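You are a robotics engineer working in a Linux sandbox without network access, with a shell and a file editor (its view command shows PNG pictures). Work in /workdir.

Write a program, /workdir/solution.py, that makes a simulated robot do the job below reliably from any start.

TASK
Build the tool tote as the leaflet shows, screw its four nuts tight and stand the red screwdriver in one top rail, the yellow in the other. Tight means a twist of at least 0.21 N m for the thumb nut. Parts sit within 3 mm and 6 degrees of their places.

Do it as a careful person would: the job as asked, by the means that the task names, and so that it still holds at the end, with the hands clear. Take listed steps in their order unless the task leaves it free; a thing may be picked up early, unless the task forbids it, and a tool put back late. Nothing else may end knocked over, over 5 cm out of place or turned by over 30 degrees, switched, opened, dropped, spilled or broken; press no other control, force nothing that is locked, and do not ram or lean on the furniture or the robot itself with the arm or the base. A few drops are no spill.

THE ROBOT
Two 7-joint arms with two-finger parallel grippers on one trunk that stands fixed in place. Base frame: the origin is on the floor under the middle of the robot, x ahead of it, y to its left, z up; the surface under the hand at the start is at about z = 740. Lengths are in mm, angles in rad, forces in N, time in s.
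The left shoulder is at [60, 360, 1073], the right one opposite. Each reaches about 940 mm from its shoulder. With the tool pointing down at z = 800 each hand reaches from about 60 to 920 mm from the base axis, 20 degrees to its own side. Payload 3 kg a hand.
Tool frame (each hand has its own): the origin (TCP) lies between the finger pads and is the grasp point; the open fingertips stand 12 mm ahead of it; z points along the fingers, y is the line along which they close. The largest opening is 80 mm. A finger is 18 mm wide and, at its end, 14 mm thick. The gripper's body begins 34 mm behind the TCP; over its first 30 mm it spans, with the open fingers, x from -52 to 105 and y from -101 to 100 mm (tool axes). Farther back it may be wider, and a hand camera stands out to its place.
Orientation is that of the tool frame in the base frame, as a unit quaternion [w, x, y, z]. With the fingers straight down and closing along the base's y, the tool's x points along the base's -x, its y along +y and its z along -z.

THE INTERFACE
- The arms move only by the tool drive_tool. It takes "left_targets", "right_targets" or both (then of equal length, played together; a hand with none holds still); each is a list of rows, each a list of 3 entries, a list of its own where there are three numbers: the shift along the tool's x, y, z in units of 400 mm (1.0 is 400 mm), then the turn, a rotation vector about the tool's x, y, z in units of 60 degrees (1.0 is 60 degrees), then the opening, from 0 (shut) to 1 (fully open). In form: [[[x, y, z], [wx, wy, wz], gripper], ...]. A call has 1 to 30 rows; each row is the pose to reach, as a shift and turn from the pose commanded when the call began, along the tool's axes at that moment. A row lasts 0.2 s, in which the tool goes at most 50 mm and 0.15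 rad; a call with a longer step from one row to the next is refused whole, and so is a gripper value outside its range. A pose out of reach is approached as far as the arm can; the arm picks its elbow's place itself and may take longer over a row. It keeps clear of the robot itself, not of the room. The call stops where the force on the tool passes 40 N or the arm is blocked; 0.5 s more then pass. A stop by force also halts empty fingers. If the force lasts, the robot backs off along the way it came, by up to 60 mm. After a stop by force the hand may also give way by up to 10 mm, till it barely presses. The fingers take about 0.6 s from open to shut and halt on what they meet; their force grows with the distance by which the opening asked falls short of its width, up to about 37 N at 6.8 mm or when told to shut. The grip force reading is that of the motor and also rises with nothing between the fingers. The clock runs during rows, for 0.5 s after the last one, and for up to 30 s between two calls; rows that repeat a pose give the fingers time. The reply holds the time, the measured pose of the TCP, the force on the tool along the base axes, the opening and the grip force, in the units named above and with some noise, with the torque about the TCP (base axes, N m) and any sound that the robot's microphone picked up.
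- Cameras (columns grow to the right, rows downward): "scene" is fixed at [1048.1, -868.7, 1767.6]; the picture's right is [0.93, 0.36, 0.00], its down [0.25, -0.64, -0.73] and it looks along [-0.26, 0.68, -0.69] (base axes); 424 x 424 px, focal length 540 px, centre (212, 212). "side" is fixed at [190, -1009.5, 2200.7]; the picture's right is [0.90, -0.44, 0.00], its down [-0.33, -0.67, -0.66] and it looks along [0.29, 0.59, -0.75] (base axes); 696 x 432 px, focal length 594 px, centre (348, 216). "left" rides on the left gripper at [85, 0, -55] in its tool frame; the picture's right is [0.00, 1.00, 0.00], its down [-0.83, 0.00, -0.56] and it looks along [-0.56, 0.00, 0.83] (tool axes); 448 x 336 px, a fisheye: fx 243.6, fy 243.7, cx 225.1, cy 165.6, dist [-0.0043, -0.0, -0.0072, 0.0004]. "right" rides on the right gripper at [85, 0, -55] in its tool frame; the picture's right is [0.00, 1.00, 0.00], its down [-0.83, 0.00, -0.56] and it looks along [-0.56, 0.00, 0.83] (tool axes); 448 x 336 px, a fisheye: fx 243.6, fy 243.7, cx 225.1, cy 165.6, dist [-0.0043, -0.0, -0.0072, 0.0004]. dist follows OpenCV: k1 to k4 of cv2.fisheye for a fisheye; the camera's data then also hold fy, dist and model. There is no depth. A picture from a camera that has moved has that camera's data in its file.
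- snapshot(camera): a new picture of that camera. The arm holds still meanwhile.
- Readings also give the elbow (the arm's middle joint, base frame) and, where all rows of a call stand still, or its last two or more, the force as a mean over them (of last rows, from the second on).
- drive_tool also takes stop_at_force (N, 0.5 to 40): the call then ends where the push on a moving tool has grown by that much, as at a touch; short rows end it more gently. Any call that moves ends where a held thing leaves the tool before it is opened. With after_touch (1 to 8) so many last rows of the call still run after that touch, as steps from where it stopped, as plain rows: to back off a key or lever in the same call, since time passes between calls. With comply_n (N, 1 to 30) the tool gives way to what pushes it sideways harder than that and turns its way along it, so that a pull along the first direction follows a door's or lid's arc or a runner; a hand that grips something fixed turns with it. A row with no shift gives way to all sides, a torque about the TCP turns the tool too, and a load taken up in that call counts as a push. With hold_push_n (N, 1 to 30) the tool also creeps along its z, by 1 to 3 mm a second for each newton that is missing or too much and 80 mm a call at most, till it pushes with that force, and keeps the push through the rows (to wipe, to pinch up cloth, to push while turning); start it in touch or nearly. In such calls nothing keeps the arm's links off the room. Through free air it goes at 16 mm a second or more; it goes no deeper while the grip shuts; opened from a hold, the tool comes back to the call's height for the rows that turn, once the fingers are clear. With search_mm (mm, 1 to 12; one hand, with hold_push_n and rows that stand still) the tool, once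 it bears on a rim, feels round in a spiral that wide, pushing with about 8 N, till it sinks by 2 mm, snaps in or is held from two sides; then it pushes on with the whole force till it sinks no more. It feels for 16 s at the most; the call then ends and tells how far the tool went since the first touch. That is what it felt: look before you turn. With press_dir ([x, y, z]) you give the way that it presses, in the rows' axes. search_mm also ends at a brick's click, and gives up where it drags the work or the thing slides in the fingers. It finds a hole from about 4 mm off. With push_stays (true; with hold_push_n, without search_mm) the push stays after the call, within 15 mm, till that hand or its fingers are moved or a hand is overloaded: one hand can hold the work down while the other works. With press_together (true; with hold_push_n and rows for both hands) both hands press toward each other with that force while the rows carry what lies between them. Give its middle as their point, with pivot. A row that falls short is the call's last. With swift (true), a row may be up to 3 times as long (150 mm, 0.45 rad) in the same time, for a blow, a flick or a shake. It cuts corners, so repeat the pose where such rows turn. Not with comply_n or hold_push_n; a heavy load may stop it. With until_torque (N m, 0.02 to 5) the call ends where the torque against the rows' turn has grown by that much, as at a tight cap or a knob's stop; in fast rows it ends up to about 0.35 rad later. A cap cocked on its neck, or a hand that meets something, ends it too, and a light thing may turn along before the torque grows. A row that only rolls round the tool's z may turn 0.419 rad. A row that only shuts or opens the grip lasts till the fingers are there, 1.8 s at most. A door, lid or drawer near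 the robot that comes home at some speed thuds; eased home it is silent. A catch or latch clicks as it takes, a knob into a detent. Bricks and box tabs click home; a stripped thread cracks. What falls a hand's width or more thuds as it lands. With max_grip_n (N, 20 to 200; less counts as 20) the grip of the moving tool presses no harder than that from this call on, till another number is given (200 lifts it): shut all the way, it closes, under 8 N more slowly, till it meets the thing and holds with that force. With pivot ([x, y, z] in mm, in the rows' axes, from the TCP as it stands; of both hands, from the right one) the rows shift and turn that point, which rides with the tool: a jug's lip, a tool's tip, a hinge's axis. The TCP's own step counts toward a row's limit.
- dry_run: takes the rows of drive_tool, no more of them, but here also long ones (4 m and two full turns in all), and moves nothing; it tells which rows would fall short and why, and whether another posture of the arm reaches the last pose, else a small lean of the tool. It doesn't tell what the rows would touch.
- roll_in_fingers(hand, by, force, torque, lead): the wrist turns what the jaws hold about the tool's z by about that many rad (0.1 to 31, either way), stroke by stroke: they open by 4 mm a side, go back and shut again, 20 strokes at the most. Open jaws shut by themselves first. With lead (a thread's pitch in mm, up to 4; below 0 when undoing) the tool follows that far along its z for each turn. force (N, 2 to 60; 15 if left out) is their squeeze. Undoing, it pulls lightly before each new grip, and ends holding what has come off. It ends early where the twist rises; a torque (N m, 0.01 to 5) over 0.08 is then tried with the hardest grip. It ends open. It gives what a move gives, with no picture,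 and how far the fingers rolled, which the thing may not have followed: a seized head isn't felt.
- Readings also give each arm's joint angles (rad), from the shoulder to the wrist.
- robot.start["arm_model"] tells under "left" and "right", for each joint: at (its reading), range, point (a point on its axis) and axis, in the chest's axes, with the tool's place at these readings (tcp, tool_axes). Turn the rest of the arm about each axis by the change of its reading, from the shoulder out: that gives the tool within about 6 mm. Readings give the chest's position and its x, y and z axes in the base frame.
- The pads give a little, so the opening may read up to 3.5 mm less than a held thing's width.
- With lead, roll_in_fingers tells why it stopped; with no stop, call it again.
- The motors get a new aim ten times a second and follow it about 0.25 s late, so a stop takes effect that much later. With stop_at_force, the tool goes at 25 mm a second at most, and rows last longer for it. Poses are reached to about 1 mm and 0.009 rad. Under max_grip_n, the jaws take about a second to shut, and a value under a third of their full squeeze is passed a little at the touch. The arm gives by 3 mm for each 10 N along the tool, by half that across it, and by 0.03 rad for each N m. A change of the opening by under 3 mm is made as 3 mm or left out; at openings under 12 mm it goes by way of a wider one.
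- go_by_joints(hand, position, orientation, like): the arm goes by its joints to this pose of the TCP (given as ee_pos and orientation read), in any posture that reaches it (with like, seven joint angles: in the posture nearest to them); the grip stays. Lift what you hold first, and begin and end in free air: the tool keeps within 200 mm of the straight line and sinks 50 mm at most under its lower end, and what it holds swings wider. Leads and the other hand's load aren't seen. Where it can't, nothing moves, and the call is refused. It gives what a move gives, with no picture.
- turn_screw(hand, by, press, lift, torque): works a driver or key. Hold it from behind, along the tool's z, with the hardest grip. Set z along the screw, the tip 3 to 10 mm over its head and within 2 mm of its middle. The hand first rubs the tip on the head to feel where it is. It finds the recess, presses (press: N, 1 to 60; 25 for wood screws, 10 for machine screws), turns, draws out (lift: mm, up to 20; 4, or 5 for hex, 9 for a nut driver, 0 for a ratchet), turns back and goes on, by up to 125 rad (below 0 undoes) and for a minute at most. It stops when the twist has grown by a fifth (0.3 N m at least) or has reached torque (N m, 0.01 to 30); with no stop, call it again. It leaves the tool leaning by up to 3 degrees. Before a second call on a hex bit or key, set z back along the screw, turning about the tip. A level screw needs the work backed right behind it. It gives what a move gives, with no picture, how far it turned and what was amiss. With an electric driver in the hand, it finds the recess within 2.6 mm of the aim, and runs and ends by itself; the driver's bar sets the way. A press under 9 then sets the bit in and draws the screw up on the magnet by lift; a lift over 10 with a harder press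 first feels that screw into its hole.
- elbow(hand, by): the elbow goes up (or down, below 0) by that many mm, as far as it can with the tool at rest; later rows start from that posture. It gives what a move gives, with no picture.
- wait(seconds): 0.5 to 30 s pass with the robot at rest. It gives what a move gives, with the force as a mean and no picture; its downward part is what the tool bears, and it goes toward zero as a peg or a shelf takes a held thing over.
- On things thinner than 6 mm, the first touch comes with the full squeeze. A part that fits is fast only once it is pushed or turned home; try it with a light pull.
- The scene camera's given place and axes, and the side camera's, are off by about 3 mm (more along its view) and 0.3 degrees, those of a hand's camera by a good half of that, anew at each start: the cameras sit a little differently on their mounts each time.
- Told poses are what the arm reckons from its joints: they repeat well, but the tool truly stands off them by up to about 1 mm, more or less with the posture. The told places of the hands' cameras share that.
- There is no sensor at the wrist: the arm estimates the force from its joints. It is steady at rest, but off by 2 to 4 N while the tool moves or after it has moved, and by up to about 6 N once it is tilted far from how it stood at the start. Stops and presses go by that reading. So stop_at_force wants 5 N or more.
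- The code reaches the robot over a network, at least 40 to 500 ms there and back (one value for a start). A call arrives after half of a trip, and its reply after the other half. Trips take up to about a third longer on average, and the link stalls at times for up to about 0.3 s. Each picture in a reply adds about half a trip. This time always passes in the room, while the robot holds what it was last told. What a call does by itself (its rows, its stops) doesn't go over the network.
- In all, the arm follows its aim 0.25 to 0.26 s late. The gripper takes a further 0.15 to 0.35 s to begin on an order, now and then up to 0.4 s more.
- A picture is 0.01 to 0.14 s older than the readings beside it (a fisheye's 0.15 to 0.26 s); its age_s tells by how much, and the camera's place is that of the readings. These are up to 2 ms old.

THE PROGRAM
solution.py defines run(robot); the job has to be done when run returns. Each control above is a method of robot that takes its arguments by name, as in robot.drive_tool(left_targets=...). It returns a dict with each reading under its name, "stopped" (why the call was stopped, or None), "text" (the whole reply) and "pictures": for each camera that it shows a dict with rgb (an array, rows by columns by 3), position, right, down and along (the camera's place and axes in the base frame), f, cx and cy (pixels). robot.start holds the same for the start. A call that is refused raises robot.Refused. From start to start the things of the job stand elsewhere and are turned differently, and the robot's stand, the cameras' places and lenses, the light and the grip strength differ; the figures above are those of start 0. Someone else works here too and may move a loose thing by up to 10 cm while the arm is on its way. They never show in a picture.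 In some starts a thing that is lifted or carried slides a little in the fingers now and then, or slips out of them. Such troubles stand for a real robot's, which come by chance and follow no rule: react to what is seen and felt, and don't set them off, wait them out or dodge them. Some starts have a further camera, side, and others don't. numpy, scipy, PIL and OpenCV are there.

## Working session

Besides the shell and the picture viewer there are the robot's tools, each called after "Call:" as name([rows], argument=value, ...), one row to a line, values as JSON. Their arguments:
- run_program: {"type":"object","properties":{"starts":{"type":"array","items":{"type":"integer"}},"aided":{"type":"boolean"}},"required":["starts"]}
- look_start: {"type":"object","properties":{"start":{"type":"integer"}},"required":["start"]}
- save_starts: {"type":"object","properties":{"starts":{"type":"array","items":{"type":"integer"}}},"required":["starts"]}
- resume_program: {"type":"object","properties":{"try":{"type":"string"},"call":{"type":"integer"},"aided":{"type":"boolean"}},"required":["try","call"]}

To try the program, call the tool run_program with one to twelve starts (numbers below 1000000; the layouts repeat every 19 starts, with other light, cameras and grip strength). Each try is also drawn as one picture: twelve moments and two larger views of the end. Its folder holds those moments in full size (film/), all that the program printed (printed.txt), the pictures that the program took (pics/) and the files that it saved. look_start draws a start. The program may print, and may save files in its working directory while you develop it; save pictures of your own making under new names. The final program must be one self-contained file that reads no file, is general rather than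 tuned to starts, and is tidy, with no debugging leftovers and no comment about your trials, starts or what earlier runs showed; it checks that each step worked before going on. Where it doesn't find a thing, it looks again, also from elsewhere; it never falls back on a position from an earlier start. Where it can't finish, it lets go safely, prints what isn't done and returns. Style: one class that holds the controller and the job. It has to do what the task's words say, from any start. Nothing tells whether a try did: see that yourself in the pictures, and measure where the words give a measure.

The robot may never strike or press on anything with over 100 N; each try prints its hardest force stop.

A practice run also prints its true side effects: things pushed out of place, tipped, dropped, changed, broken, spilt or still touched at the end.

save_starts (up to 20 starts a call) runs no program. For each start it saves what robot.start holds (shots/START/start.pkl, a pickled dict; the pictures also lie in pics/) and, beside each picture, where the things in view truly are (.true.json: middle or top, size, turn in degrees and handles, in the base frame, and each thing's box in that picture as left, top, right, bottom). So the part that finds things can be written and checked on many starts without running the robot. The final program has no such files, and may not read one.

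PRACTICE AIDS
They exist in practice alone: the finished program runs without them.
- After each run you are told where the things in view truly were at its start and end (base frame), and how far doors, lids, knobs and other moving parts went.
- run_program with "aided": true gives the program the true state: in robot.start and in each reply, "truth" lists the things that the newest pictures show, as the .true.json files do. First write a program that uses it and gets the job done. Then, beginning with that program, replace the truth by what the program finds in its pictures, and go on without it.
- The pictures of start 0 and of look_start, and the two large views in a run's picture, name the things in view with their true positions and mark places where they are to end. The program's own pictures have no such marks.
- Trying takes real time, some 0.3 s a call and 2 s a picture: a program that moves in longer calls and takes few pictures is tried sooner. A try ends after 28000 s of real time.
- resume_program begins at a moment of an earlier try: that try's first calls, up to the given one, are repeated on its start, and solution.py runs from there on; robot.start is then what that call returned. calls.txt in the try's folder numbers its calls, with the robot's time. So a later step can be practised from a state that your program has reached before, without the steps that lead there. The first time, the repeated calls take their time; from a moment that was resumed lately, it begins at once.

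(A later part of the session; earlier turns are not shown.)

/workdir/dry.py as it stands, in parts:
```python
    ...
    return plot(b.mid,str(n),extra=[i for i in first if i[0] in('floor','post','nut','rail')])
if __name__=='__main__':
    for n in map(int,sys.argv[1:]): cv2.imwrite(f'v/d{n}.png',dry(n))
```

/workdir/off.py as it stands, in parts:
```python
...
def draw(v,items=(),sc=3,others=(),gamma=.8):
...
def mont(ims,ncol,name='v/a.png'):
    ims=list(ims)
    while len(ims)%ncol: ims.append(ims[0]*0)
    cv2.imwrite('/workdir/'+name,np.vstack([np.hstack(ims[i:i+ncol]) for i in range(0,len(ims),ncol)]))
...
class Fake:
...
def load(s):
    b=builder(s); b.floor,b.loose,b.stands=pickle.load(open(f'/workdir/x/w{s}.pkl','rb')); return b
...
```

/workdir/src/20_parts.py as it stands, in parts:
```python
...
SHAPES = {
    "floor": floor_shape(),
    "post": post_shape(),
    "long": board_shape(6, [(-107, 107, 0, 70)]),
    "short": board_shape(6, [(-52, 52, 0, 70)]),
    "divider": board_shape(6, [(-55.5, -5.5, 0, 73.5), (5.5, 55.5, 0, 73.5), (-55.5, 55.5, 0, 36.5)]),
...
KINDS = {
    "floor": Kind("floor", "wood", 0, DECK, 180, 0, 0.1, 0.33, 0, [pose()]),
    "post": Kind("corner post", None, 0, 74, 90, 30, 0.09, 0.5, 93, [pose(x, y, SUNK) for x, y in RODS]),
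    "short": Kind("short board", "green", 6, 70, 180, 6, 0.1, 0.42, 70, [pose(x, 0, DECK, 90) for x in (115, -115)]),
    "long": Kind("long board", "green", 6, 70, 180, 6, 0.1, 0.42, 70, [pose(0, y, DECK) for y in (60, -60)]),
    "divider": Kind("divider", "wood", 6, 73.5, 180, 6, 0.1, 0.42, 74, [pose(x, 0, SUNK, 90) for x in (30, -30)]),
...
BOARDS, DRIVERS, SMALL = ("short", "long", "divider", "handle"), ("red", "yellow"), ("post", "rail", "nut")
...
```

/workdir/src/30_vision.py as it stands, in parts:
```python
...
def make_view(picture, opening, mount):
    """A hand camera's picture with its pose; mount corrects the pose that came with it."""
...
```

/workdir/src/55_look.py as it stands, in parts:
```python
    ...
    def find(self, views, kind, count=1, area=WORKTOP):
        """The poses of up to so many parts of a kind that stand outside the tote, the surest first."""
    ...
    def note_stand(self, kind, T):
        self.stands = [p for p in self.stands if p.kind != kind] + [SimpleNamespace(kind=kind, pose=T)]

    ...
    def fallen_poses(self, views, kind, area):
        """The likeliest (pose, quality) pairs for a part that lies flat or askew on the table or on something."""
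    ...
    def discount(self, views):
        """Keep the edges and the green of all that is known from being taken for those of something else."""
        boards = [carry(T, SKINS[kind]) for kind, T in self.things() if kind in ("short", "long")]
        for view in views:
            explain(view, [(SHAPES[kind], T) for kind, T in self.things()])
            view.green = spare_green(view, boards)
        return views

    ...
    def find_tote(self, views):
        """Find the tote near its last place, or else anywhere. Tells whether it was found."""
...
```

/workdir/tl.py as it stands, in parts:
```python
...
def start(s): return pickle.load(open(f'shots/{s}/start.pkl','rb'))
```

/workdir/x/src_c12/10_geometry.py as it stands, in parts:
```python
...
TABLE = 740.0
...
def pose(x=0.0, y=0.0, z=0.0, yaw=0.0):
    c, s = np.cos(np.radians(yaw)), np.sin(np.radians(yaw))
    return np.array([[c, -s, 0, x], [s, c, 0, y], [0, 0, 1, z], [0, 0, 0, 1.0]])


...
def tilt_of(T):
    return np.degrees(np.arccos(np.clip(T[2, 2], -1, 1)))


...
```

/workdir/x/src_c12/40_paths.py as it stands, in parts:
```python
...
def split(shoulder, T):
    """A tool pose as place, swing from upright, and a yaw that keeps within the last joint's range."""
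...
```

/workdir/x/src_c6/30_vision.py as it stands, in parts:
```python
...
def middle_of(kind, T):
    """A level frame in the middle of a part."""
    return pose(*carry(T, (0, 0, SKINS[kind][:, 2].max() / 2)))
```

Call:
run_program(starts=[112,113,114,115,116,117,118,119,120,121,122,123])

```text
start 112: the program ran to its end; ended at 2702 s after 1162 calls; force stops 2, the hardest at 40 N; side effects: none; picture: runs/030_start112/film.png
truly, at the start (base frame, mm): tote floor middle [721.0, 8.0, 793.0], turned -179.0 degrees; slotted corner post middle [707.0, -123.0, 777.0], turned 54.0 degrees; slotted corner post middle [606.0, -451.0, 777.0], turned -60.0 degrees; slotted corner post middle [851.0, -151.0, 777.0], turned -134.0 degrees; slotted corner post middle [573.0, -181.0, 777.0], turned 145.0 degrees; long side board middle [729.0, 297.0, 781.0], turned -85.0 degrees; short end board middle [610.0, 217.0, 781.0], turned -85.0 degrees; notched divider middle [673.0, 220.0, 783.0], turned -85.0 degrees; long side board middle [792.0, 303.0, 781.0], turned -85.0 degrees; short end board middle [598.0, 356.0, 781.0], turned -85.0 degrees; notched divider middle [660.0, 364.0, 783.0], turned -85.0 degrees; handle board middle [855.0, 308.0, 820.0], turned -85.0 degrees; top rail middle [716.0, -205.0, 745.0], turned 85.0 degrees; short screwdriver middle [890.0, -399.0, 812.0], turned -85.0 degrees; top rail middle [700.0, -300.0, 745.0], turned -89.0 degrees; short screwdriver middle [883.0, -312.0, 812.0], turned -85.0 degrees
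truly, at the end (base frame, mm): tote floor middle [659.0, -51.0, 793.0], turned -103.0 degrees; slotted corner post middle [692.0, -176.0, 791.0], turned 77.0 degrees; slotted corner post middle [743.0, 47.0, 791.0], turned -13.0 degrees; slotted corner post middle [627.0, 75.0, 791.0], turned 167.0 degrees; slotted corner post middle [575.0, -149.0, 791.0], turned -103.0 degrees; long side board middle [718.0, -64.0, 793.0], turned -103.0 degrees; short end board middle [634.0, -162.0, 793.0], turned -13.0 degrees; notched divider middle [666.0, -22.0, 791.0], turned -13.0 degrees; long side board middle [601.0, -37.0, 793.0], turned -103.0 degrees; short end board middle [685.0, 61.0, 793.0], turned -13.0 degrees; notched divider middle [652.0, -80.0, 791.0], turned -13.0 degrees; handle board middle [659.0, -51.0, 828.0], turned -103.0 degrees; top rail middle [682.0, 50.0, 833.0], turned 77.0 degrees; short screwdriver middle [637.0, -147.0, 845.0], turned -61.0 degrees; top rail middle [636.0, -152.0, 833.0], turned -103.0 degrees; short screwdriver middle [682.0, 46.0, 845.0], turned -98.0 degrees
Taking stock again: a corner post slipped out of the fingers.
Taking stock again: a corner post that had fallen was drawn into the open.
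Taking stock again: a corner post that had fallen was drawn into the open.
Taking stock again: a corner post that had fallen was drawn into the open.
Taking stock again: a corner post can't be brought to its place.
Taking stock again: a divider slipped out of the fingers.
Taking stock again: a red screwdriver slipped out of the fingers.
The tote is built.

start 113: the program ran to its end; ended at 2479 s after 1132 calls; force stops 0; side effects: none; picture: runs/030_start113/film.png
truly, at the start (base frame, mm): tote floor middle [764.0, 81.0, 793.0], turned 173.0 degrees; slotted corner post middle [581.0, 46.0, 777.0], turned 176.0 degrees; slotted corner post middle [788.0, -73.0, 777.0], turned 67.0 degrees; slotted corner post middle [579.0, -5.0, 777.0], turned -82.0 degrees; slotted corner post middle [622.0, -398.0, 777.0], turned 131.0 degrees; long side board middle [742.0, 354.0, 781.0], turned -81.0 degrees; short end board middle [628.0, 265.0, 781.0], turned -81.0 degrees; notched divider middle [691.0, 273.0, 783.0], turned -81.0 degrees; long side board middle [804.0, 364.0, 781.0], turned -81.0 degrees; short end board middle [606.0, 403.0, 781.0], turned -81.0 degrees; notched divider middle [668.0, 415.0, 783.0], turned -81.0 degrees; handle board middle [866.0, 375.0, 820.0], turned -81.0 degrees; top rail middle [733.0, -161.0, 745.0], turned 85.0 degrees; short screwdriver middle [776.0, -339.0, 812.0], turned -73.0 degrees; top rail middle [900.0, -382.0, 745.0], turned -82.0 degrees; short screwdriver middle [750.0, -255.0, 812.0], turned -73.0 degrees
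truly, at the end (base frame, mm): tote floor middle [615.0, 15.0, 793.0], turned -90.0 degrees; slotted corner post middle [674.0, -101.0, 791.0], turned -90.0 degrees; slotted corner post middle [675.0, 130.0, 791.0], turned 0.0 degrees; slotted corner post middle [555.0, 130.0, 791.0], turned 0.0 degrees; slotted corner post middle [554.0, -100.0, 791.0], turned -90.0 degrees; long side board middle [675.0, 16.0, 793.0], turned -90.0 degrees; short end board middle [615.0, -100.0, 793.0], turned 0.0 degrees; notched divider middle [616.0, 45.0, 791.0], turned 0.0 degrees; long side board middle [555.0, 14.0, 793.0], turned -90.0 degrees; short end board middle [615.0, 129.0, 793.0], turned 0.0 degrees; notched divider middle [615.0, -15.0, 791.0], turned 0.0 degrees; handle board middle [615.0, 15.0, 828.0], turned -90.0 degrees; top rail middle [615.0, 119.0, 833.0], turned 90.0 degrees; short screwdriver middle [614.0, -84.0, 845.0], turned -59.0 degrees; top rail middle [615.0, -89.0, 833.0], turned -90.0 degrees; short screwdriver middle [615.0, 113.0, 845.0], turned -134.0 degrees
Taking stock again: a corner post slipped out of the fingers.
Taking stock again: a top rail slipped out of the fingers.
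Taking stock again: a thumb nut slipped out of the fingers.
The tote is built.

start 114: the program ran to its end; ended at 1751 s after 910 calls; force stops 0; side effects: none; picture: runs/030_start114/film.png
truly, at the start (base frame, mm): tote floor middle [696.0, 125.0, 793.0], turned -81.0 degrees; slotted corner post middle [865.0, 174.0, 777.0], turned -139.0 degrees; slotted corner post middle [608.0, -67.0, 777.0], turned 81.0 degrees; slotted corner post middle [690.0, -371.0, 777.0], turned 4.0 degrees; slotted corner post middle [550.0, 5.0, 777.0], turned -50.0 degrees; long side board middle [723.0, 466.0, 781.0], turned -79.0 degrees; short end board middle [613.0, 373.0, 781.0], turned -79.0 degrees; notched divider middle [675.0, 383.0, 783.0], turned -79.0 degrees; long side board middle [785.0, 477.0, 781.0], turned -79.0 degrees; short end board middle [586.0, 511.0, 781.0], turned -79.0 degrees; notched divider middle [648.0, 525.0, 783.0], turned -79.0 degrees; handle board middle [847.0, 489.0, 820.0], turned -79.0 degrees; top rail middle [719.0, -100.0, 745.0], turned -82.0 degrees; short screwdriver middle [753.0, -293.0, 812.0], turned -61.0 degrees; top rail middle [877.0, -77.0, 745.0], turned 11.0 degrees; short screwdriver middle [710.0, -217.0, 812.0], turned -61.0 degrees
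truly, at the end (base frame, mm): tote floor middle [647.0, 22.0, 793.0], turned -71.0 degrees; slotted corner post middle [666.0, 150.0, 791.0], turned -161.0 degrees; slotted corner post middle [627.0, -106.0, 791.0], turned 109.0 degrees; slotted corner post middle [741.0, -67.0, 791.0], turned 19.0 degrees; slotted corner post middle [553.0, 111.0, 791.0], turned -72.0 degrees; long side board middle [590.0, 3.0, 793.0], turned -71.0 degrees; short end board middle [609.0, 130.0, 793.0], turned -161.0 degrees; notched divider middle [656.0, -6.0, 791.0], turned -161.0 degrees; long side board middle [703.0, 43.0, 793.0], turned 109.0 degrees; short end board middle [684.0, -86.0, 793.0], turned -161.0 degrees; notched divider middle [637.0, 51.0, 791.0], turned -161.0 degrees; handle board middle [647.0, 22.0, 828.0], turned -71.0 degrees; top rail middle [681.0, -76.0, 833.0], turned -71.0 degrees; short screwdriver middle [615.0, 116.0, 845.0], turned 169.0 degrees; top rail middle [613.0, 121.0, 833.0], turned 109.0 degrees; short screwdriver middle [680.0, -71.0, 845.0], turned 33.0 degrees
The tote is built.

start 115: the program ran to its end; ended at 1692 s after 876 calls; force stops 0; side effects: none; picture: runs/030_start115/film.png
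truly, at the start (base frame, mm): tote floor middle [730.0, 50.0, 793.0], turned -90.0 degrees; slotted corner post middle [873.0, -6.0, 777.0], turned -22.0 degrees; slotted corner post middle [588.0, -264.0, 777.0], turned 173.0 degrees; slotted corner post middle [605.0, -75.0, 777.0], turned 81.0 degrees; slotted corner post middle [824.0, -373.0, 777.0], turned 2.0 degrees; long side board middle [722.0, 360.0, 781.0], turned -99.0 degrees; short end board middle [586.0, 311.0, 781.0], turned -99.0 degrees; notched divider middle [648.0, 299.0, 783.0], turned -99.0 degrees; long side board middle [784.0, 350.0, 781.0], turned -99.0 degrees; short end board middle [609.0, 449.0, 781.0], turned -99.0 degrees; notched divider middle [671.0, 441.0, 783.0], turned -99.0 degrees; handle board middle [846.0, 340.0, 820.0], turned -99.0 degrees; top rail middle [757.0, -147.0, 745.0], turned -87.0 degrees; short screwdriver middle [942.0, -349.0, 812.0], turned -102.0 degrees; top rail middle [779.0, -276.0, 745.0], turned -93.0 degrees; short screwdriver middle [960.0, -264.0, 812.0], turned -102.0 degrees
truly, at the end (base frame, mm): tote floor middle [650.0, -38.0, 793.0], turned -96.0 degrees; slotted corner post middle [721.0, 71.0, 791.0], turned -96.0 degrees; slotted corner post middle [579.0, -146.0, 791.0], turned 174.0 degrees; slotted corner post middle [602.0, 83.0, 791.0], turned 84.0 degrees; slotted corner post middle [698.0, -158.0, 791.0], turned 84.0 degrees; long side board middle [710.0, -43.0, 793.0], turned -96.0 degrees; short end board middle [640.0, -152.0, 793.0], turned 174.0 degrees; notched divider middle [654.0, -8.0, 791.0], turned 174.0 degrees; long side board middle [591.0, -31.0, 793.0], turned 84.0 degrees; short end board middle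 [661.0, 76.0, 793.0], turned 174.0 degrees; notched divider middle [648.0, -68.0, 791.0], turned 174.0 degrees; handle board middle [651.0, -38.0, 828.0], turned -96.0 degrees; top rail middle [640.0, -141.0, 833.0], turned -96.0 degrees; short screwdriver middle [641.0, -136.0, 845.0], turned -33.0 degrees; top rail middle [661.0, 66.0, 833.0], turned 84.0 degrees; short screwdriver middle [660.0, 61.0, 845.0], turned -123.0 degrees
The tote is built.

start 116: the program ran to its end; ended at 1818 s after 856 calls; force stops 0; side effects: none; picture: runs/030_start116/film.png
truly, at the start (base frame, mm): tote floor middle [815.0, 77.0, 793.0], turned 96.0 degrees; slotted corner post middle [652.0, 104.0, 777.0], turned 80.0 degrees; slotted corner post middle [610.0, 24.0, 777.0], turned 129.0 degrees; slotted corner post middle [650.0, -73.0, 777.0], turned -15.0 degrees; slotted corner post middle [638.0, -421.0, 777.0], turned 25.0 degrees; long side board middle [707.0, 398.0, 781.0], turned -81.0 degrees; short end board middle [593.0, 310.0, 781.0], turned -81.0 degrees; notched divider middle [656.0, 317.0, 783.0], turned -81.0 degrees; long side board middle [770.0, 408.0, 781.0], turned -81.0 degrees; short end board middle [572.0, 448.0, 781.0], turned -81.0 degrees; notched divider middle [634.0, 460.0, 783.0], turned -81.0 degrees; handle board middle [832.0, 417.0, 820.0], turned -81.0 degrees; top rail middle [665.0, -166.0, 745.0], turned 90.0 degrees; short screwdriver middle [876.0, -301.0, 812.0], turned -91.0 degrees; top rail middle [719.0, -238.0, 745.0], turned -91.0 degrees; short screwdriver middle [878.0, -213.0, 812.0], turned -91.0 degrees
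truly, at the end (base frame, mm): tote floor middle [636.0, -27.0, 793.0], turned 86.0 degrees; slotted corner post middle [688.0, -145.0, 791.0], turned 86.0 degrees; slotted corner post middle [584.0, 92.0, 791.0], turned 87.0 degrees; slotted corner post middle [568.0, -137.0, 791.0], turned -2.0 degrees; slotted corner post middle [704.0, 84.0, 791.0], turned 86.0 degrees; long side board middle [577.0, -22.0, 793.0], turned -94.0 degrees; short end board middle [629.0, -140.0, 793.0], turned -4.0 degrees; notched divider middle [634.0, -56.0, 791.0], turned -4.0 degrees; long side board middle [696.0, -29.0, 793.0], turned -94.0 degrees; short end board middle [643.0, 89.0, 793.0], turned -4.0 degrees; notched divider middle [638.0, 3.0, 791.0], turned -4.0 degrees; handle board middle [636.0, -27.0, 828.0], turned -94.0 degrees; top rail middle [643.0, 77.0, 833.0], turned 86.0 degrees; short screwdriver middle [643.0, 72.0, 845.0], turned -50.0 degrees; top rail middle [628.0, -130.0, 833.0], turned -94.0 degrees; short screwdriver middle [629.0, -124.0, 845.0], turned -21.0 degrees
The tote is built.

start 117: the program ran to its end; ended at 1950 s after 1158 calls; force stops 0; side effects: none; picture: runs/030_start117/film.png
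truly, at the start (base frame, mm): tote floor middle [720.0, 44.0, 793.0], turned 175.0 degrees; slotted corner post middle [552.0, -130.0, 777.0], turned -17.0 degrees; slotted corner post middle [801.0, -295.0, 777.0], turned -92.0 degrees; slotted corner post middle [884.0, -86.0, 777.0], turned 32.0 degrees; slotted corner post middle [758.0, -88.0, 777.0], turned 106.0 degrees; long side board middle [722.0, 360.0, 781.0], turned -92.0 degrees; short end board middle [594.0, 294.0, 781.0], turned -92.0 degrees; notched divider middle [657.0, 290.0, 783.0], turned -92.0 degrees; long side board middle [785.0, 358.0, 781.0], turned -92.0 degrees; short end board middle [598.0, 434.0, 781.0], turned -92.0 degrees; notched divider middle [661.0, 434.0, 783.0], turned -92.0 degrees; handle board middle [848.0, 356.0, 820.0], turned -92.0 degrees; top rail middle [722.0, -150.0, 745.0], turned 91.0 degrees; short screwdriver middle [882.0, -384.0, 812.0], turned -92.0 degrees; top rail middle [746.0, -220.0, 745.0], turned -89.0 degrees; short screwdriver middle [886.0, -296.0, 812.0], turned -92.0 degrees
truly, at the end (base frame, mm): tote floor middle [651.0, -34.0, 793.0], turned 100.0 degrees; slotted corner post middle [690.0, 89.0, 791.0], turned -80.0 degrees; slotted corner post middle [612.0, -158.0, 791.0], turned -81.0 degrees; slotted corner post middle [730.0, -136.0, 791.0], turned 100.0 degrees; slotted corner post middle [572.0, 68.0, 791.0], turned 10.0 degrees; long side board middle [710.0, -24.0, 793.0], turned -80.0 degrees; short end board middle [672.0, -147.0, 793.0], turned -169.0 degrees; notched divider middle [646.0, -5.0, 791.0], turned 10.0 degrees; long side board middle [593.0, -45.0, 793.0], turned 100.0 degrees; short end board middle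 [631.0, 78.0, 793.0], turned -170.0 degrees; notched divider middle [656.0, -64.0, 791.0], turned -170.0 degrees; handle board middle [651.0, -34.0, 828.0], turned -80.0 degrees; top rail middle [633.0, 68.0, 833.0], turned 100.0 degrees; short screwdriver middle [668.0, -132.0, 845.0], turned -37.0 degrees; top rail middle [669.0, -136.0, 833.0], turned -80.0 degrees; short screwdriver middle [633.0, 63.0, 845.0], turned -142.0 degrees
Taking stock again: a long board slipped out of the fingers.
Taking stock again: the left arm did not get where it was sent.
Taking stock again: a divider slipped out of the fingers.
Taking stock again: a thumb nut slipped out of the fingers.
The tote is built.

start 118: the program ran to its end; ended at 1941 s after 897 calls; force stops 0; side effects: none; picture: runs/030_start118/film.png
truly, at the start (base frame, mm): tote floor middle [754.0, 63.0, 793.0], turned 11.0 degrees; slotted corner post middle [576.0, -373.0, 777.0], turned -108.0 degrees; slotted corner post middle [716.0, -361.0, 777.0], turned -43.0 degrees; slotted corner post middle [604.0, -237.0, 777.0], turned 97.0 degrees; slotted corner post middle [808.0, -94.0, 777.0], turned 13.0 degrees; long side board middle [737.0, 348.0, 781.0], turned -99.0 degrees; short end board middle [602.0, 298.0, 781.0], turned -99.0 degrees; notched divider middle [664.0, 287.0, 783.0], turned -99.0 degrees; long side board middle [799.0, 338.0, 781.0], turned -99.0 degrees; short end board middle [623.0, 437.0, 781.0], turned -99.0 degrees; notched divider middle [686.0, 429.0, 783.0], turned -99.0 degrees; handle board middle [861.0, 329.0, 820.0], turned -99.0 degrees; top rail middle [555.0, -51.0, 745.0], turned -180.0 degrees; short screwdriver middle [858.0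, -337.0, 812.0], turned -100.0 degrees; top rail middle [712.0, -220.0, 745.0], turned -135.0 degrees; short screwdriver middle [874.0, -250.0, 812.0], turned -100.0 degrees
truly, at the end (base frame, mm): tote floor middle [639.0, -29.0, 793.0], turned 86.0 degrees; slotted corner post middle [588.0, 90.0, 791.0], turned -94.0 degrees; slotted corner post middle [707.0, 81.0, 791.0], turned -4.0 degrees; slotted corner post middle [690.0, -148.0, 791.0], turned 176.0 degrees; slotted corner post middle [570.0, -139.0, 791.0], turned 86.0 degrees; long side board middle [699.0, -33.0, 793.0], turned -94.0 degrees; short end board middle [647.0, 85.0, 793.0], turned 176.0 degrees; notched divider middle [637.0, -59.0, 791.0], turned 176.0 degrees; long side board middle [579.0, -25.0, 793.0], turned 86.0 degrees; short end board middle [631.0, -143.0, 793.0], turned 176.0 degrees; notched divider middle [641.0, 1.0, 791.0], turned 176.0 degrees; handle board middle [639.0, -29.0, 828.0], turned 86.0 degrees; top rail middle [632.0, -133.0, 833.0], turned -94.0 degrees; short screwdriver middle [631.0, -128.0, 845.0], turned -60.0 degrees; top rail middle [647.0, 75.0, 833.0], turned 86.0 degrees; short screwdriver middle [646.0, 70.0, 845.0], turned -104.0 degrees
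Taking stock again: a long board slipped out of the fingers.
The tote is built.

start 119: the program ran to its end; ended at 1846 s after 993 calls; force stops 0; side effects: none; picture: runs/030_start119/film.png
truly, at the start (base frame, mm): tote floor middle [790.0, 95.0, 793.0], turned 93.0 degrees; slotted corner post middle [618.0, -79.0, 777.0], turned -35.0 degrees; slotted corner post middle [632.0, 31.0, 777.0], turned 164.0 degrees; slotted corner post middle [637.0, -257.0, 777.0], turned 117.0 degrees; slotted corner post middle [717.0, -250.0, 777.0], turned -78.0 degrees; long side board middle [722.0, 425.0, 781.0], turned -88.0 degrees; short end board middle [597.0, 352.0, 781.0], turned -88.0 degrees; notched divider middle [661.0, 352.0, 783.0], turned -88.0 degrees; long side board middle [785.0, 427.0, 781.0], turned -88.0 degrees; short end board middle [594.0, 492.0, 781.0], turned -88.0 degrees; notched divider middle [657.0, 496.0, 783.0], turned -88.0 degrees; handle board middle [848.0, 429.0, 820.0], turned -88.0 degrees; top rail middle [762.0, -92.0, 745.0], turned 89.0 degrees; short screwdriver middle [889.0, -263.0, 812.0], turned -97.0 degrees; top rail middle [763.0, -172.0, 745.0], turned -90.0 degrees; short screwdriver middle [899.0, -176.0, 812.0], turned -97.0 degrees
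truly, at the end (base frame, mm): tote floor middle [642.0, 15.0, 793.0], turned 95.0 degrees; slotted corner post middle [594.0, -106.0, 791.0], turned 5.0 degrees; slotted corner post middle [572.0, 124.0, 791.0], turned -175.0 degrees; slotted corner post middle [713.0, -94.0, 791.0], turned -175.0 degrees; slotted corner post middle [691.0, 135.0, 791.0], turned -84.0 degrees; long side board middle [703.0, 22.0, 793.0], turned -85.0 degrees; short end board middle [631.0, 130.0, 793.0], turned -175.0 degrees; notched divider middle [640.0, 45.0, 791.0], turned -175.0 degrees; long side board middle [583.0, 9.0, 793.0], turned 95.0 degrees; short end board middle [654.0, -99.0, 793.0], turned -174.0 degrees; notched divider middle [645.0, -15.0, 791.0], turned -175.0 degrees; handle board middle [642.0, 15.0, 828.0], turned -85.0 degrees; top rail middle [632.0, 118.0, 833.0], turned 95.0 degrees; short screwdriver middle [653.0, -83.0, 845.0], turned -31.0 degrees; top rail middle [653.0, -89.0, 833.0], turned -85.0 degrees; short screwdriver middle [633.0, 113.0, 845.0], turned -120.0 degrees
Taking stock again: a corner post slipped out of the fingers.
The tote is built.

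start 120: the program ran to its end; ended at 1680 s after 869 calls; force stops 0; side effects: none; picture: runs/030_start120/film.png
truly, at the start (base frame, mm): tote floor middle [669.0, 160.0, 793.0], turned -178.0 degrees; slotted corner post middle [603.0, -269.0, 777.0], turned 131.0 degrees; slotted corner post middle [559.0, -106.0, 777.0], turned -33.0 degrees; slotted corner post middle [598.0, 20.0, 777.0], turned -101.0 degrees; slotted corner post middle [703.0, -263.0, 777.0], turned 159.0 degrees; long side board middle [719.0, 506.0, 781.0], turned -104.0 degrees; short end board middle [580.0, 470.0, 781.0], turned -104.0 degrees; notched divider middle [640.0, 452.0, 783.0], turned -104.0 degrees; long side board middle [780.0, 490.0, 781.0], turned -104.0 degrees; short end board middle [615.0, 605.0, 781.0], turned -104.0 degrees; notched divider middle [676.0, 592.0, 783.0], turned -104.0 degrees; handle board middle [841.0, 475.0, 820.0], turned -104.0 degrees; top rail middle [798.0, -27.0, 745.0], turned 117.0 degrees; short screwdriver middle [865.0, -224.0, 812.0], turned -125.0 degrees; top rail middle [686.0, -168.0, 745.0], turned 83.0 degrees; short screwdriver middle [915.0, -152.0, 812.0], turned -125.0 degrees
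truly, at the end (base frame, mm): tote floor middle [622.0, -29.0, 793.0], turned -95.0 degrees; slotted corner post middle [692.0, 81.0, 791.0], turned 175.0 degrees; slotted corner post middle [674.0, -148.0, 791.0], turned 85.0 degrees; slotted corner post middle [572.0, 90.0, 791.0], turned -6.0 degrees; slotted corner post middle [554.0, -139.0, 791.0], turned -94.0 degrees; long side board middle [563.0, -24.0, 793.0], turned -94.0 degrees; short end board middle [615.0, -143.0, 793.0], turned 176.0 degrees; notched divider middle [620.0, -59.0, 791.0], turned 176.0 degrees; long side board middle [683.0, -32.0, 793.0], turned 85.0 degrees; short end board middle [631.0, 85.0, 793.0], turned 176.0 degrees; notched divider middle [625.0, 1.0, 791.0], turned 176.0 degrees; handle board middle [623.0, -29.0, 828.0], turned -95.0 degrees; top rail middle [615.0, -133.0, 833.0], turned -95.0 degrees; short screwdriver middle [632.0, 70.0, 845.0], turned -85.0 degrees; top rail middle [631.0, 75.0, 833.0], turned 85.0 degrees; short screwdriver middle [616.0, -128.0, 845.0], turned -40.0 degrees
The tote is built.

start 121: the program ran to its end; ended at 1559 s after 865 calls; force stops 0; side effects: none; picture: runs/030_start121/film.png
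truly, at the start (base frame, mm): tote floor middle [766.0, 2.0, 793.0], turned -176.0 degrees; slotted corner post middle [888.0, -260.0, 777.0], turned -77.0 degrees; slotted corner post middle [567.0, -380.0, 777.0], turned 25.0 degrees; slotted corner post middle [655.0, -559.0, 777.0], turned -123.0 degrees; slotted corner post middle [587.0, -102.0, 777.0], turned -49.0 degrees; long side board middle [720.0, 280.0, 781.0], turned -76.0 degrees; short end board middle [614.0, 182.0, 781.0], turned -76.0 degrees; notched divider middle [676.0, 195.0, 783.0], turned -76.0 degrees; long side board middle [781.0, 296.0, 781.0], turned -76.0 degrees; short end board middle [581.0, 318.0, 781.0], turned -76.0 degrees; notched divider middle [641.0, 335.0, 783.0], turned -76.0 degrees; handle board middle [842.0, 311.0, 820.0], turned -76.0 degrees; top rail middle [704.0, -251.0, 745.0], turned 79.0 degrees; short screwdriver middle [773.0, -507.0, 812.0], turned -96.0 degrees; top rail middle [714.0, -347.0, 745.0], turned -93.0 degrees; short screwdriver middle [781.0, -420.0, 812.0], turned -96.0 degrees
truly, at the end (base frame, mm): tote floor middle [616.0, -86.0, 793.0], turned -93.0 degrees; slotted corner post middle [562.0, 32.0, 791.0], turned -93.0 degrees; slotted corner post middle [549.0, -197.0, 791.0], turned 89.0 degrees; slotted corner post middle [682.0, 26.0, 791.0], turned -93.0 degrees; slotted corner post middle [669.0, -203.0, 791.0], turned -3.0 degrees; long side board middle [555.0, -81.0, 793.0], turned -93.0 degrees; short end board middle [621.0, 29.0, 793.0], turned -3.0 degrees; notched divider middle [614.0, -115.0, 791.0], turned -3.0 degrees; long side board middle [675.0, -87.0, 793.0], turned -93.0 degrees; short end board middle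 [609.0, -200.0, 793.0], turned -3.0 degrees; notched divider middle [617.0, -56.0, 791.0], turned -3.0 degrees; handle board middle [616.0, -85.0, 828.0], turned -93.0 degrees; top rail middle [622.0, 19.0, 833.0], turned 87.0 degrees; short screwdriver middle [621.0, 13.0, 845.0], turned -69.0 degrees; top rail middle [609.0, -189.0, 833.0], turned -93.0 degrees; short screwdriver middle [609.0, -184.0, 845.0], turned -24.0 degrees
The tote is built.

start 122: the program ran to its end; ended at 2182 s after 1216 calls; force stops 0; side effects: none; picture: runs/030_start122/film.png
truly, at the start (base frame, mm): tote floor middle [736.0, 52.0, 793.0], turned -89.0 degrees; slotted corner post middle [611.0, -176.0, 777.0], turned -24.0 degrees; slotted corner post middle [650.0, -284.0, 777.0], turned -35.0 degrees; slotted corner post middle [903.0, -133.0, 777.0], turned 110.0 degrees; slotted corner post middle [618.0, -472.0, 777.0], turned 133.0 degrees; long side board middle [744.0, 372.0, 781.0], turned -77.0 degrees; short end board middle [636.0, 276.0, 781.0], turned -77.0 degrees; notched divider middle [698.0, 288.0, 783.0], turned -77.0 degrees; long side board middle [805.0, 385.0, 781.0], turned -77.0 degrees; short end board middle [605.0, 413.0, 781.0], turned -77.0 degrees; notched divider middle [667.0, 428.0, 783.0], turned -77.0 degrees; handle board middle [867.0, 399.0, 820.0], turned -77.0 degrees; top rail middle [744.0, -187.0, 745.0], turned -103.0 degrees; short screwdriver middle [951.0, -326.0, 812.0], turned -92.0 degrees; top rail middle [906.0, -450.0, 745.0], turned -88.0 degrees; short screwdriver middle [953.0, -238.0, 812.0], turned -92.0 degrees
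truly, at the end (base frame, mm): tote floor middle [639.0, 19.0, 793.0], turned -83.0 degrees; slotted corner post middle [593.0, -102.0, 791.0], turned 7.0 degrees; slotted corner post middle [712.0, -88.0, 791.0], turned -83.0 degrees; slotted corner post middle [685.0, 140.0, 791.0], turned -173.0 degrees; slotted corner post middle [566.0, 126.0, 791.0], turned 97.0 degrees; long side board middle [580.0, 13.0, 793.0], turned -83.0 degrees; short end board middle [653.0, -95.0, 793.0], turned 6.0 degrees; notched divider middle [643.0, -11.0, 791.0], turned 6.0 degrees; long side board middle [699.0, 27.0, 793.0], turned -83.0 degrees; short end board middle [625.0, 133.0, 793.0], turned 7.0 degrees; notched divider middle [636.0, 49.0, 791.0], turned -174.0 degrees; handle board middle [639.0, 19.0, 828.0], turned -83.0 degrees; top rail middle [651.0, -84.0, 833.0], turned -83.0 degrees; short screwdriver middle [897.0, -284.0, 754.0], turned -156.0 degrees; top rail middle [627.0, 123.0, 833.0], turned 97.0 degrees; short screwdriver middle [953.0, -238.0, 812.0], turned -92.0 degrees
Taking stock again: a corner post does not go into its place.
Taking stock again: a red screwdriver slipped out of the fingers.
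Taking stock again: the fingers did not close on a red screwdriver.
Taking stock again: a red screwdriver is not where it was.
Taking stock again: a red screwdriver is not where it was.
Taking stock again: a red screwdriver is not where it was.
Taking stock again: a red screwdriver is not where it was.
Taking stock again: a red screwdriver is not where it was.
Taking stock again: a red screwdriver is not where it was.
Not done: 1 x red screwdriver, 1 x yellow screwdriver.

start 123: the program ran to its end; ended at 1730 s after 914 calls; force stops 0; side effects: none; picture: runs/030_start123/film.png
truly, at the start (base frame, mm): tote floor middle [737.0, 170.0, 793.0], turned -17.0 degrees; slotted corner post middle [669.0, 13.0, 777.0], turned -82.0 degrees; slotted corner post middle [654.0, -226.0, 777.0], turned -80.0 degrees; slotted corner post middle [588.0, -165.0, 777.0], turned -130.0 degrees; slotted corner post middle [755.0, -360.0, 777.0], turned 58.0 degrees; long side board middle [714.0, 475.0, 781.0], turned -98.0 degrees; short end board middle [579.0, 423.0, 781.0], turned -98.0 degrees; notched divider middle [641.0, 412.0, 783.0], turned -98.0 degrees; long side board middle [776.0, 467.0, 781.0], turned -98.0 degrees; short end board middle [598.0, 562.0, 781.0], turned -98.0 degrees; notched divider middle [661.0, 555.0, 783.0], turned -98.0 degrees; handle board middle [839.0, 458.0, 820.0], turned -98.0 degrees; top rail middle [847.0, -51.0, 745.0], turned 87.0 degrees; short screwdriver middle [801.0, -287.0, 812.0], turned -82.0 degrees; top rail middle [667.0, -92.0, 745.0], turned -94.0 degrees; short screwdriver middle [789.0, -201.0, 812.0], turned -82.0 degrees
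truly, at the end (base frame, mm): tote floor middle [613.0, 19.0, 793.0], turned 89.0 degrees; slotted corner post middle [672.0, -97.0, 791.0], turned -1.0 degrees; slotted corner post middle [674.0, 133.0, 791.0], turned -1.0 degrees; slotted corner post middle [552.0, -96.0, 791.0], turned 1.0 degrees; slotted corner post middle [554.0, 134.0, 791.0], turned 0.0 degrees; long side board middle [673.0, 20.0, 793.0], turned -91.0 degrees; short end board middle [613.0, -96.0, 793.0], turned 180.0 degrees; notched divider middle [613.0, 49.0, 791.0], turned 180.0 degrees; long side board middle [553.0, 20.0, 793.0], turned 89.0 degrees; short end board middle [614.0, 134.0, 793.0], turned 180.0 degrees; notched divider middle [613.0, -11.0, 791.0], turned 180.0 degrees; handle board middle [614.0, 19.0, 828.0], turned -91.0 degrees; top rail middle [614.0, 123.0, 833.0], turned 90.0 degrees; short screwdriver middle [612.0, -80.0, 845.0], turned -52.0 degrees; top rail middle [612.0, -85.0, 833.0], turned -90.0 degrees; short screwdriver middle [614.0, 117.0, 845.0], turned -142.0 degrees
The tote is built.
```

```bash
cd /workdir; ls runs/030_start122 runs/030_start122/pics | tail -12; ls runs/030_start122/pics | wc -l; tail -n 130 runs/030_start122/calls.txt | cut -c1-140 | head -70
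```

```text
987_right.json
987_right.png
989_right.json
989_right.png
991_right.json
991_right.png
993_right.json
993_right.png
995_right.json
995_right.png
998_left.json
998_left.png
698
1087 1945.7 s snapshot
1088 1948.1 s drive_tool
1089 1948.2 s snapshot
1090 1950.6 s drive_tool
1091 1950.7 s snapshot
1092 1953.2 s drive_tool
1093 1953.3 s snapshot
1094 1955.7 s drive_tool
1095 1955.8 s snapshot
1096 1958.2 s drive_tool
1097 1958.3 s snapshot
1098 1960.7 s drive_tool
1099 1960.8 s snapshot
1100 1968.3 s drive_tool
1101 1972.5 s drive_tool
1102 1972.7 s snapshot
1103 1973.6 s drive_tool
1104 1977.5 s drive_tool
1105 1980.2 s drive_tool
1106 1980.3 s snapshot
1107 1982.7 s drive_tool
1108 1982.8 s snapshot
1109 1985.4 s drive_tool
1110 1985.5 s snapshot
1111 1988.0 s drive_tool
1112 1988.2 s snapshot
1113 1990.5 s drive_tool
1114 1990.7 s snapshot
1115 1993.0 s drive_tool
1116 1993.2 s snapshot
1117 1995.5 s drive_tool
1118 1995.7 s snapshot
1119 1998.1 s drive_tool
1120 1998.2 s snapshot
1121 2001.8 s drive_tool
1122 2004.4 s drive_tool
1123 2004.5 s snapshot
1124 2006.9 s drive_tool
1125 2007.0 s snapshot
1126 2009.4 s drive_tool
1127 2009.5 s snapshot
1128 2011.9 s drive_tool
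1129 2012.0 s snapshot
1130 2014.4 s drive_tool
1131 2014.5 s snapshot
1132 2016.9 s drive_tool
1133 2017.0 s snapshot
1134 2019.4 s drive_tool
1135 2019.5 s snapshot
1136 2021.8 s drive_tool
1137 2022.0 s snapshot
1138 2029.3 s drive_tool
1139 2033.6 s drive_tool
1140 2033.8 s snapshot
1141 2034.7 s drive_tool
1142 2038.6 s drive_tool
1143 2041.2 s drive_tool
1144 2041.4 s snapshot
1145 2043.7 s drive_tool
1146 2043.8 s snapshot
1147 2046.4 s drive_tool
1148 2046.5 s snapshot
1149 2049.1 s drive_tool
1150 2049.2 s snapshot
1151 2051.6 s drive_tool
1152 2051.7 s snapshot
1153 2054.0 s drive_tool
1154 2054.2 s snapshot
1155 2056.5 s drive_tool
1156 2056.7 s snapshot
```

View /workdir/runs/030_start122/film.png

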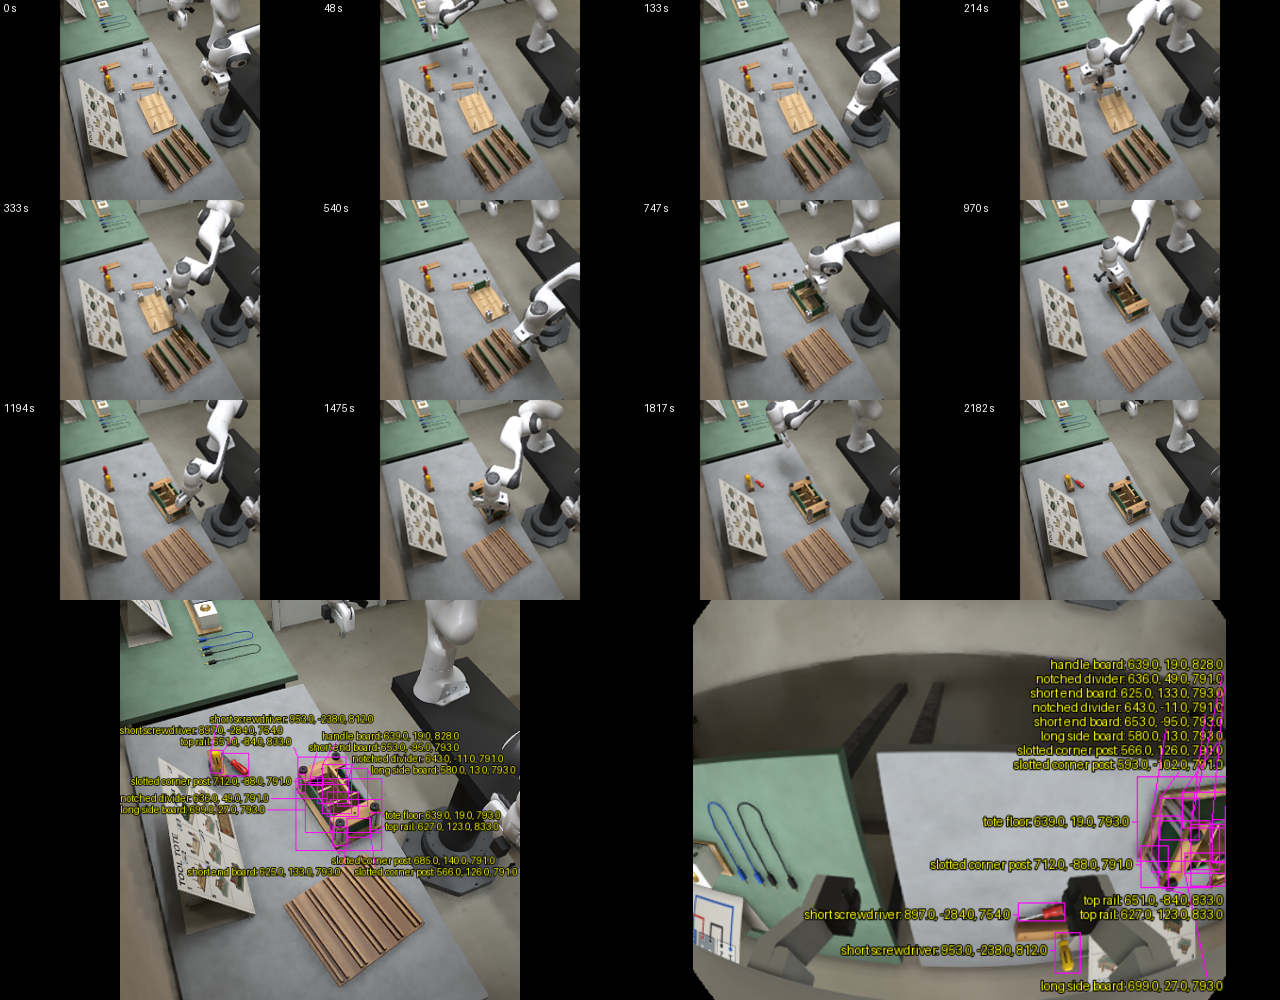

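```bash
cd /workdir && cat runs/030_start122/pics/1099_right.json | head -c 700; echo; cat > t.py <<'E'
from dry import *
import off
from PIL import Image
run='runs/030_start122/pics/'
def view(f):
    p=json.load(open(f[:-4]+'.json')); p['rgb']=np.array(Image.open(f).convert('RGB')); v=make_view(p,80.0,np.eye(4)); v.by=f[:-4].split('_')[-1]; return v
def files(a,b): return sorted([f for f in glob.glob(run+'*.png') if a<=int(f.split('/')[-1].split('_')[0])<=b],key=lambda f:int(f.split('/')[-1].split('_')[0]))
def state(cls=ToteBuilder):
    b=cls(Fake(start(122%19))); b.floor=pose(639,19,TABLE,-83)
    b.built=[SimpleNamespace(kind=k,seat=s,fast=True) for k in KINDS if k not in DRIVERS for s in KINDS[k].seats]
    b.loose=[SimpleNamespace(kind='yellow',pose=pose(953,-238,745))]; b.note_stand('block',pose(952,-282,TABLE,88)); b.sited=True
    b.note_stand('rack',pose(744,372,TABLE,-77))
    return b
if __name__=='__main__':
    exec(open('/workdir/src/30_vision.py').read(),off.__dict__)
    off.log=lambda *a: print(*a)
    fs=files(1105,1137); print(len(fs),files(1138,1141))
    vs=[view(f) for f in fs]; b=state(); print(b.find_tote(vs)); b.discount(vs)
    b.loose=[]; b.discount(vs)
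    for k in DRIVERS: print(k,[T[:3,3].round() for T in b.find(vs,k,1)])
    b=state(); b.find_tote(vs); b.discount(vs)
    f=b.fallen_poses(vs,'red',np.array([[700,990],[-500,-100]]))
    print([(middle_of('red',T)[:3,3].round().tolist(),round(tilt_of(T)),round(float(q),2)) for T,q in f[:4]])
    pickle.dump(f[0][0],open('x/red.pkl','wb'))
    v=view(files(1138,1141)[0]); mont([draw(v,[(SHAPES['red'],f[0][0])],2)],1)
E
timeout 200 python t.py; ls runs/030_start122/pics | awk -F_ '$1>=1000 && $1<1072' | grep png | tr '\n' ' ' | cut -c1-700
```

```text
13 ['runs/030_start122/pics/1138_left.png', 'runs/030_start122/pics/1140_left.png']
tote again [ 0.92  1.18  0.    0.    0.   -0.54] 0.61
True
find red []
red []
find yellow [0.1, 0.06]
yellow [array([ 955., -239.,  745.])]
tote again [ 0.92  1.18  0.    0.    0.   -0.54] 0.61
[([897.0, -283.0, 755.0], 89, 0.79), ([897.0, -283.0, 754.0], 89, 0.78), ([897.0, -283.0, 754.0], 89, 0.78), ([897.0, -283.0, 754.0], 89, 0.77)]
1000_left.png 1009_left.png 1011_left.png 1013_left.png 1015_left.png 1017_left.png 1019_left.png 1021_left.png 1023_left.png 1026_right.png 1028_right.png 1030_right.png 1032_right.png 1034_right.png 1036_right.png 1038_right.png 1040_right.png 1043_left.png 1045_left.png 1049_left.png 1051_left.png 1053_left.png 1055_left.png 1057_left.png 1059_left.png 1061_left.png 1063_left.png 1066_right.png 1069_right.png 1071_right.png 
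cat: runs/030_start122/pics/1099_right.json: No such file or directory
```

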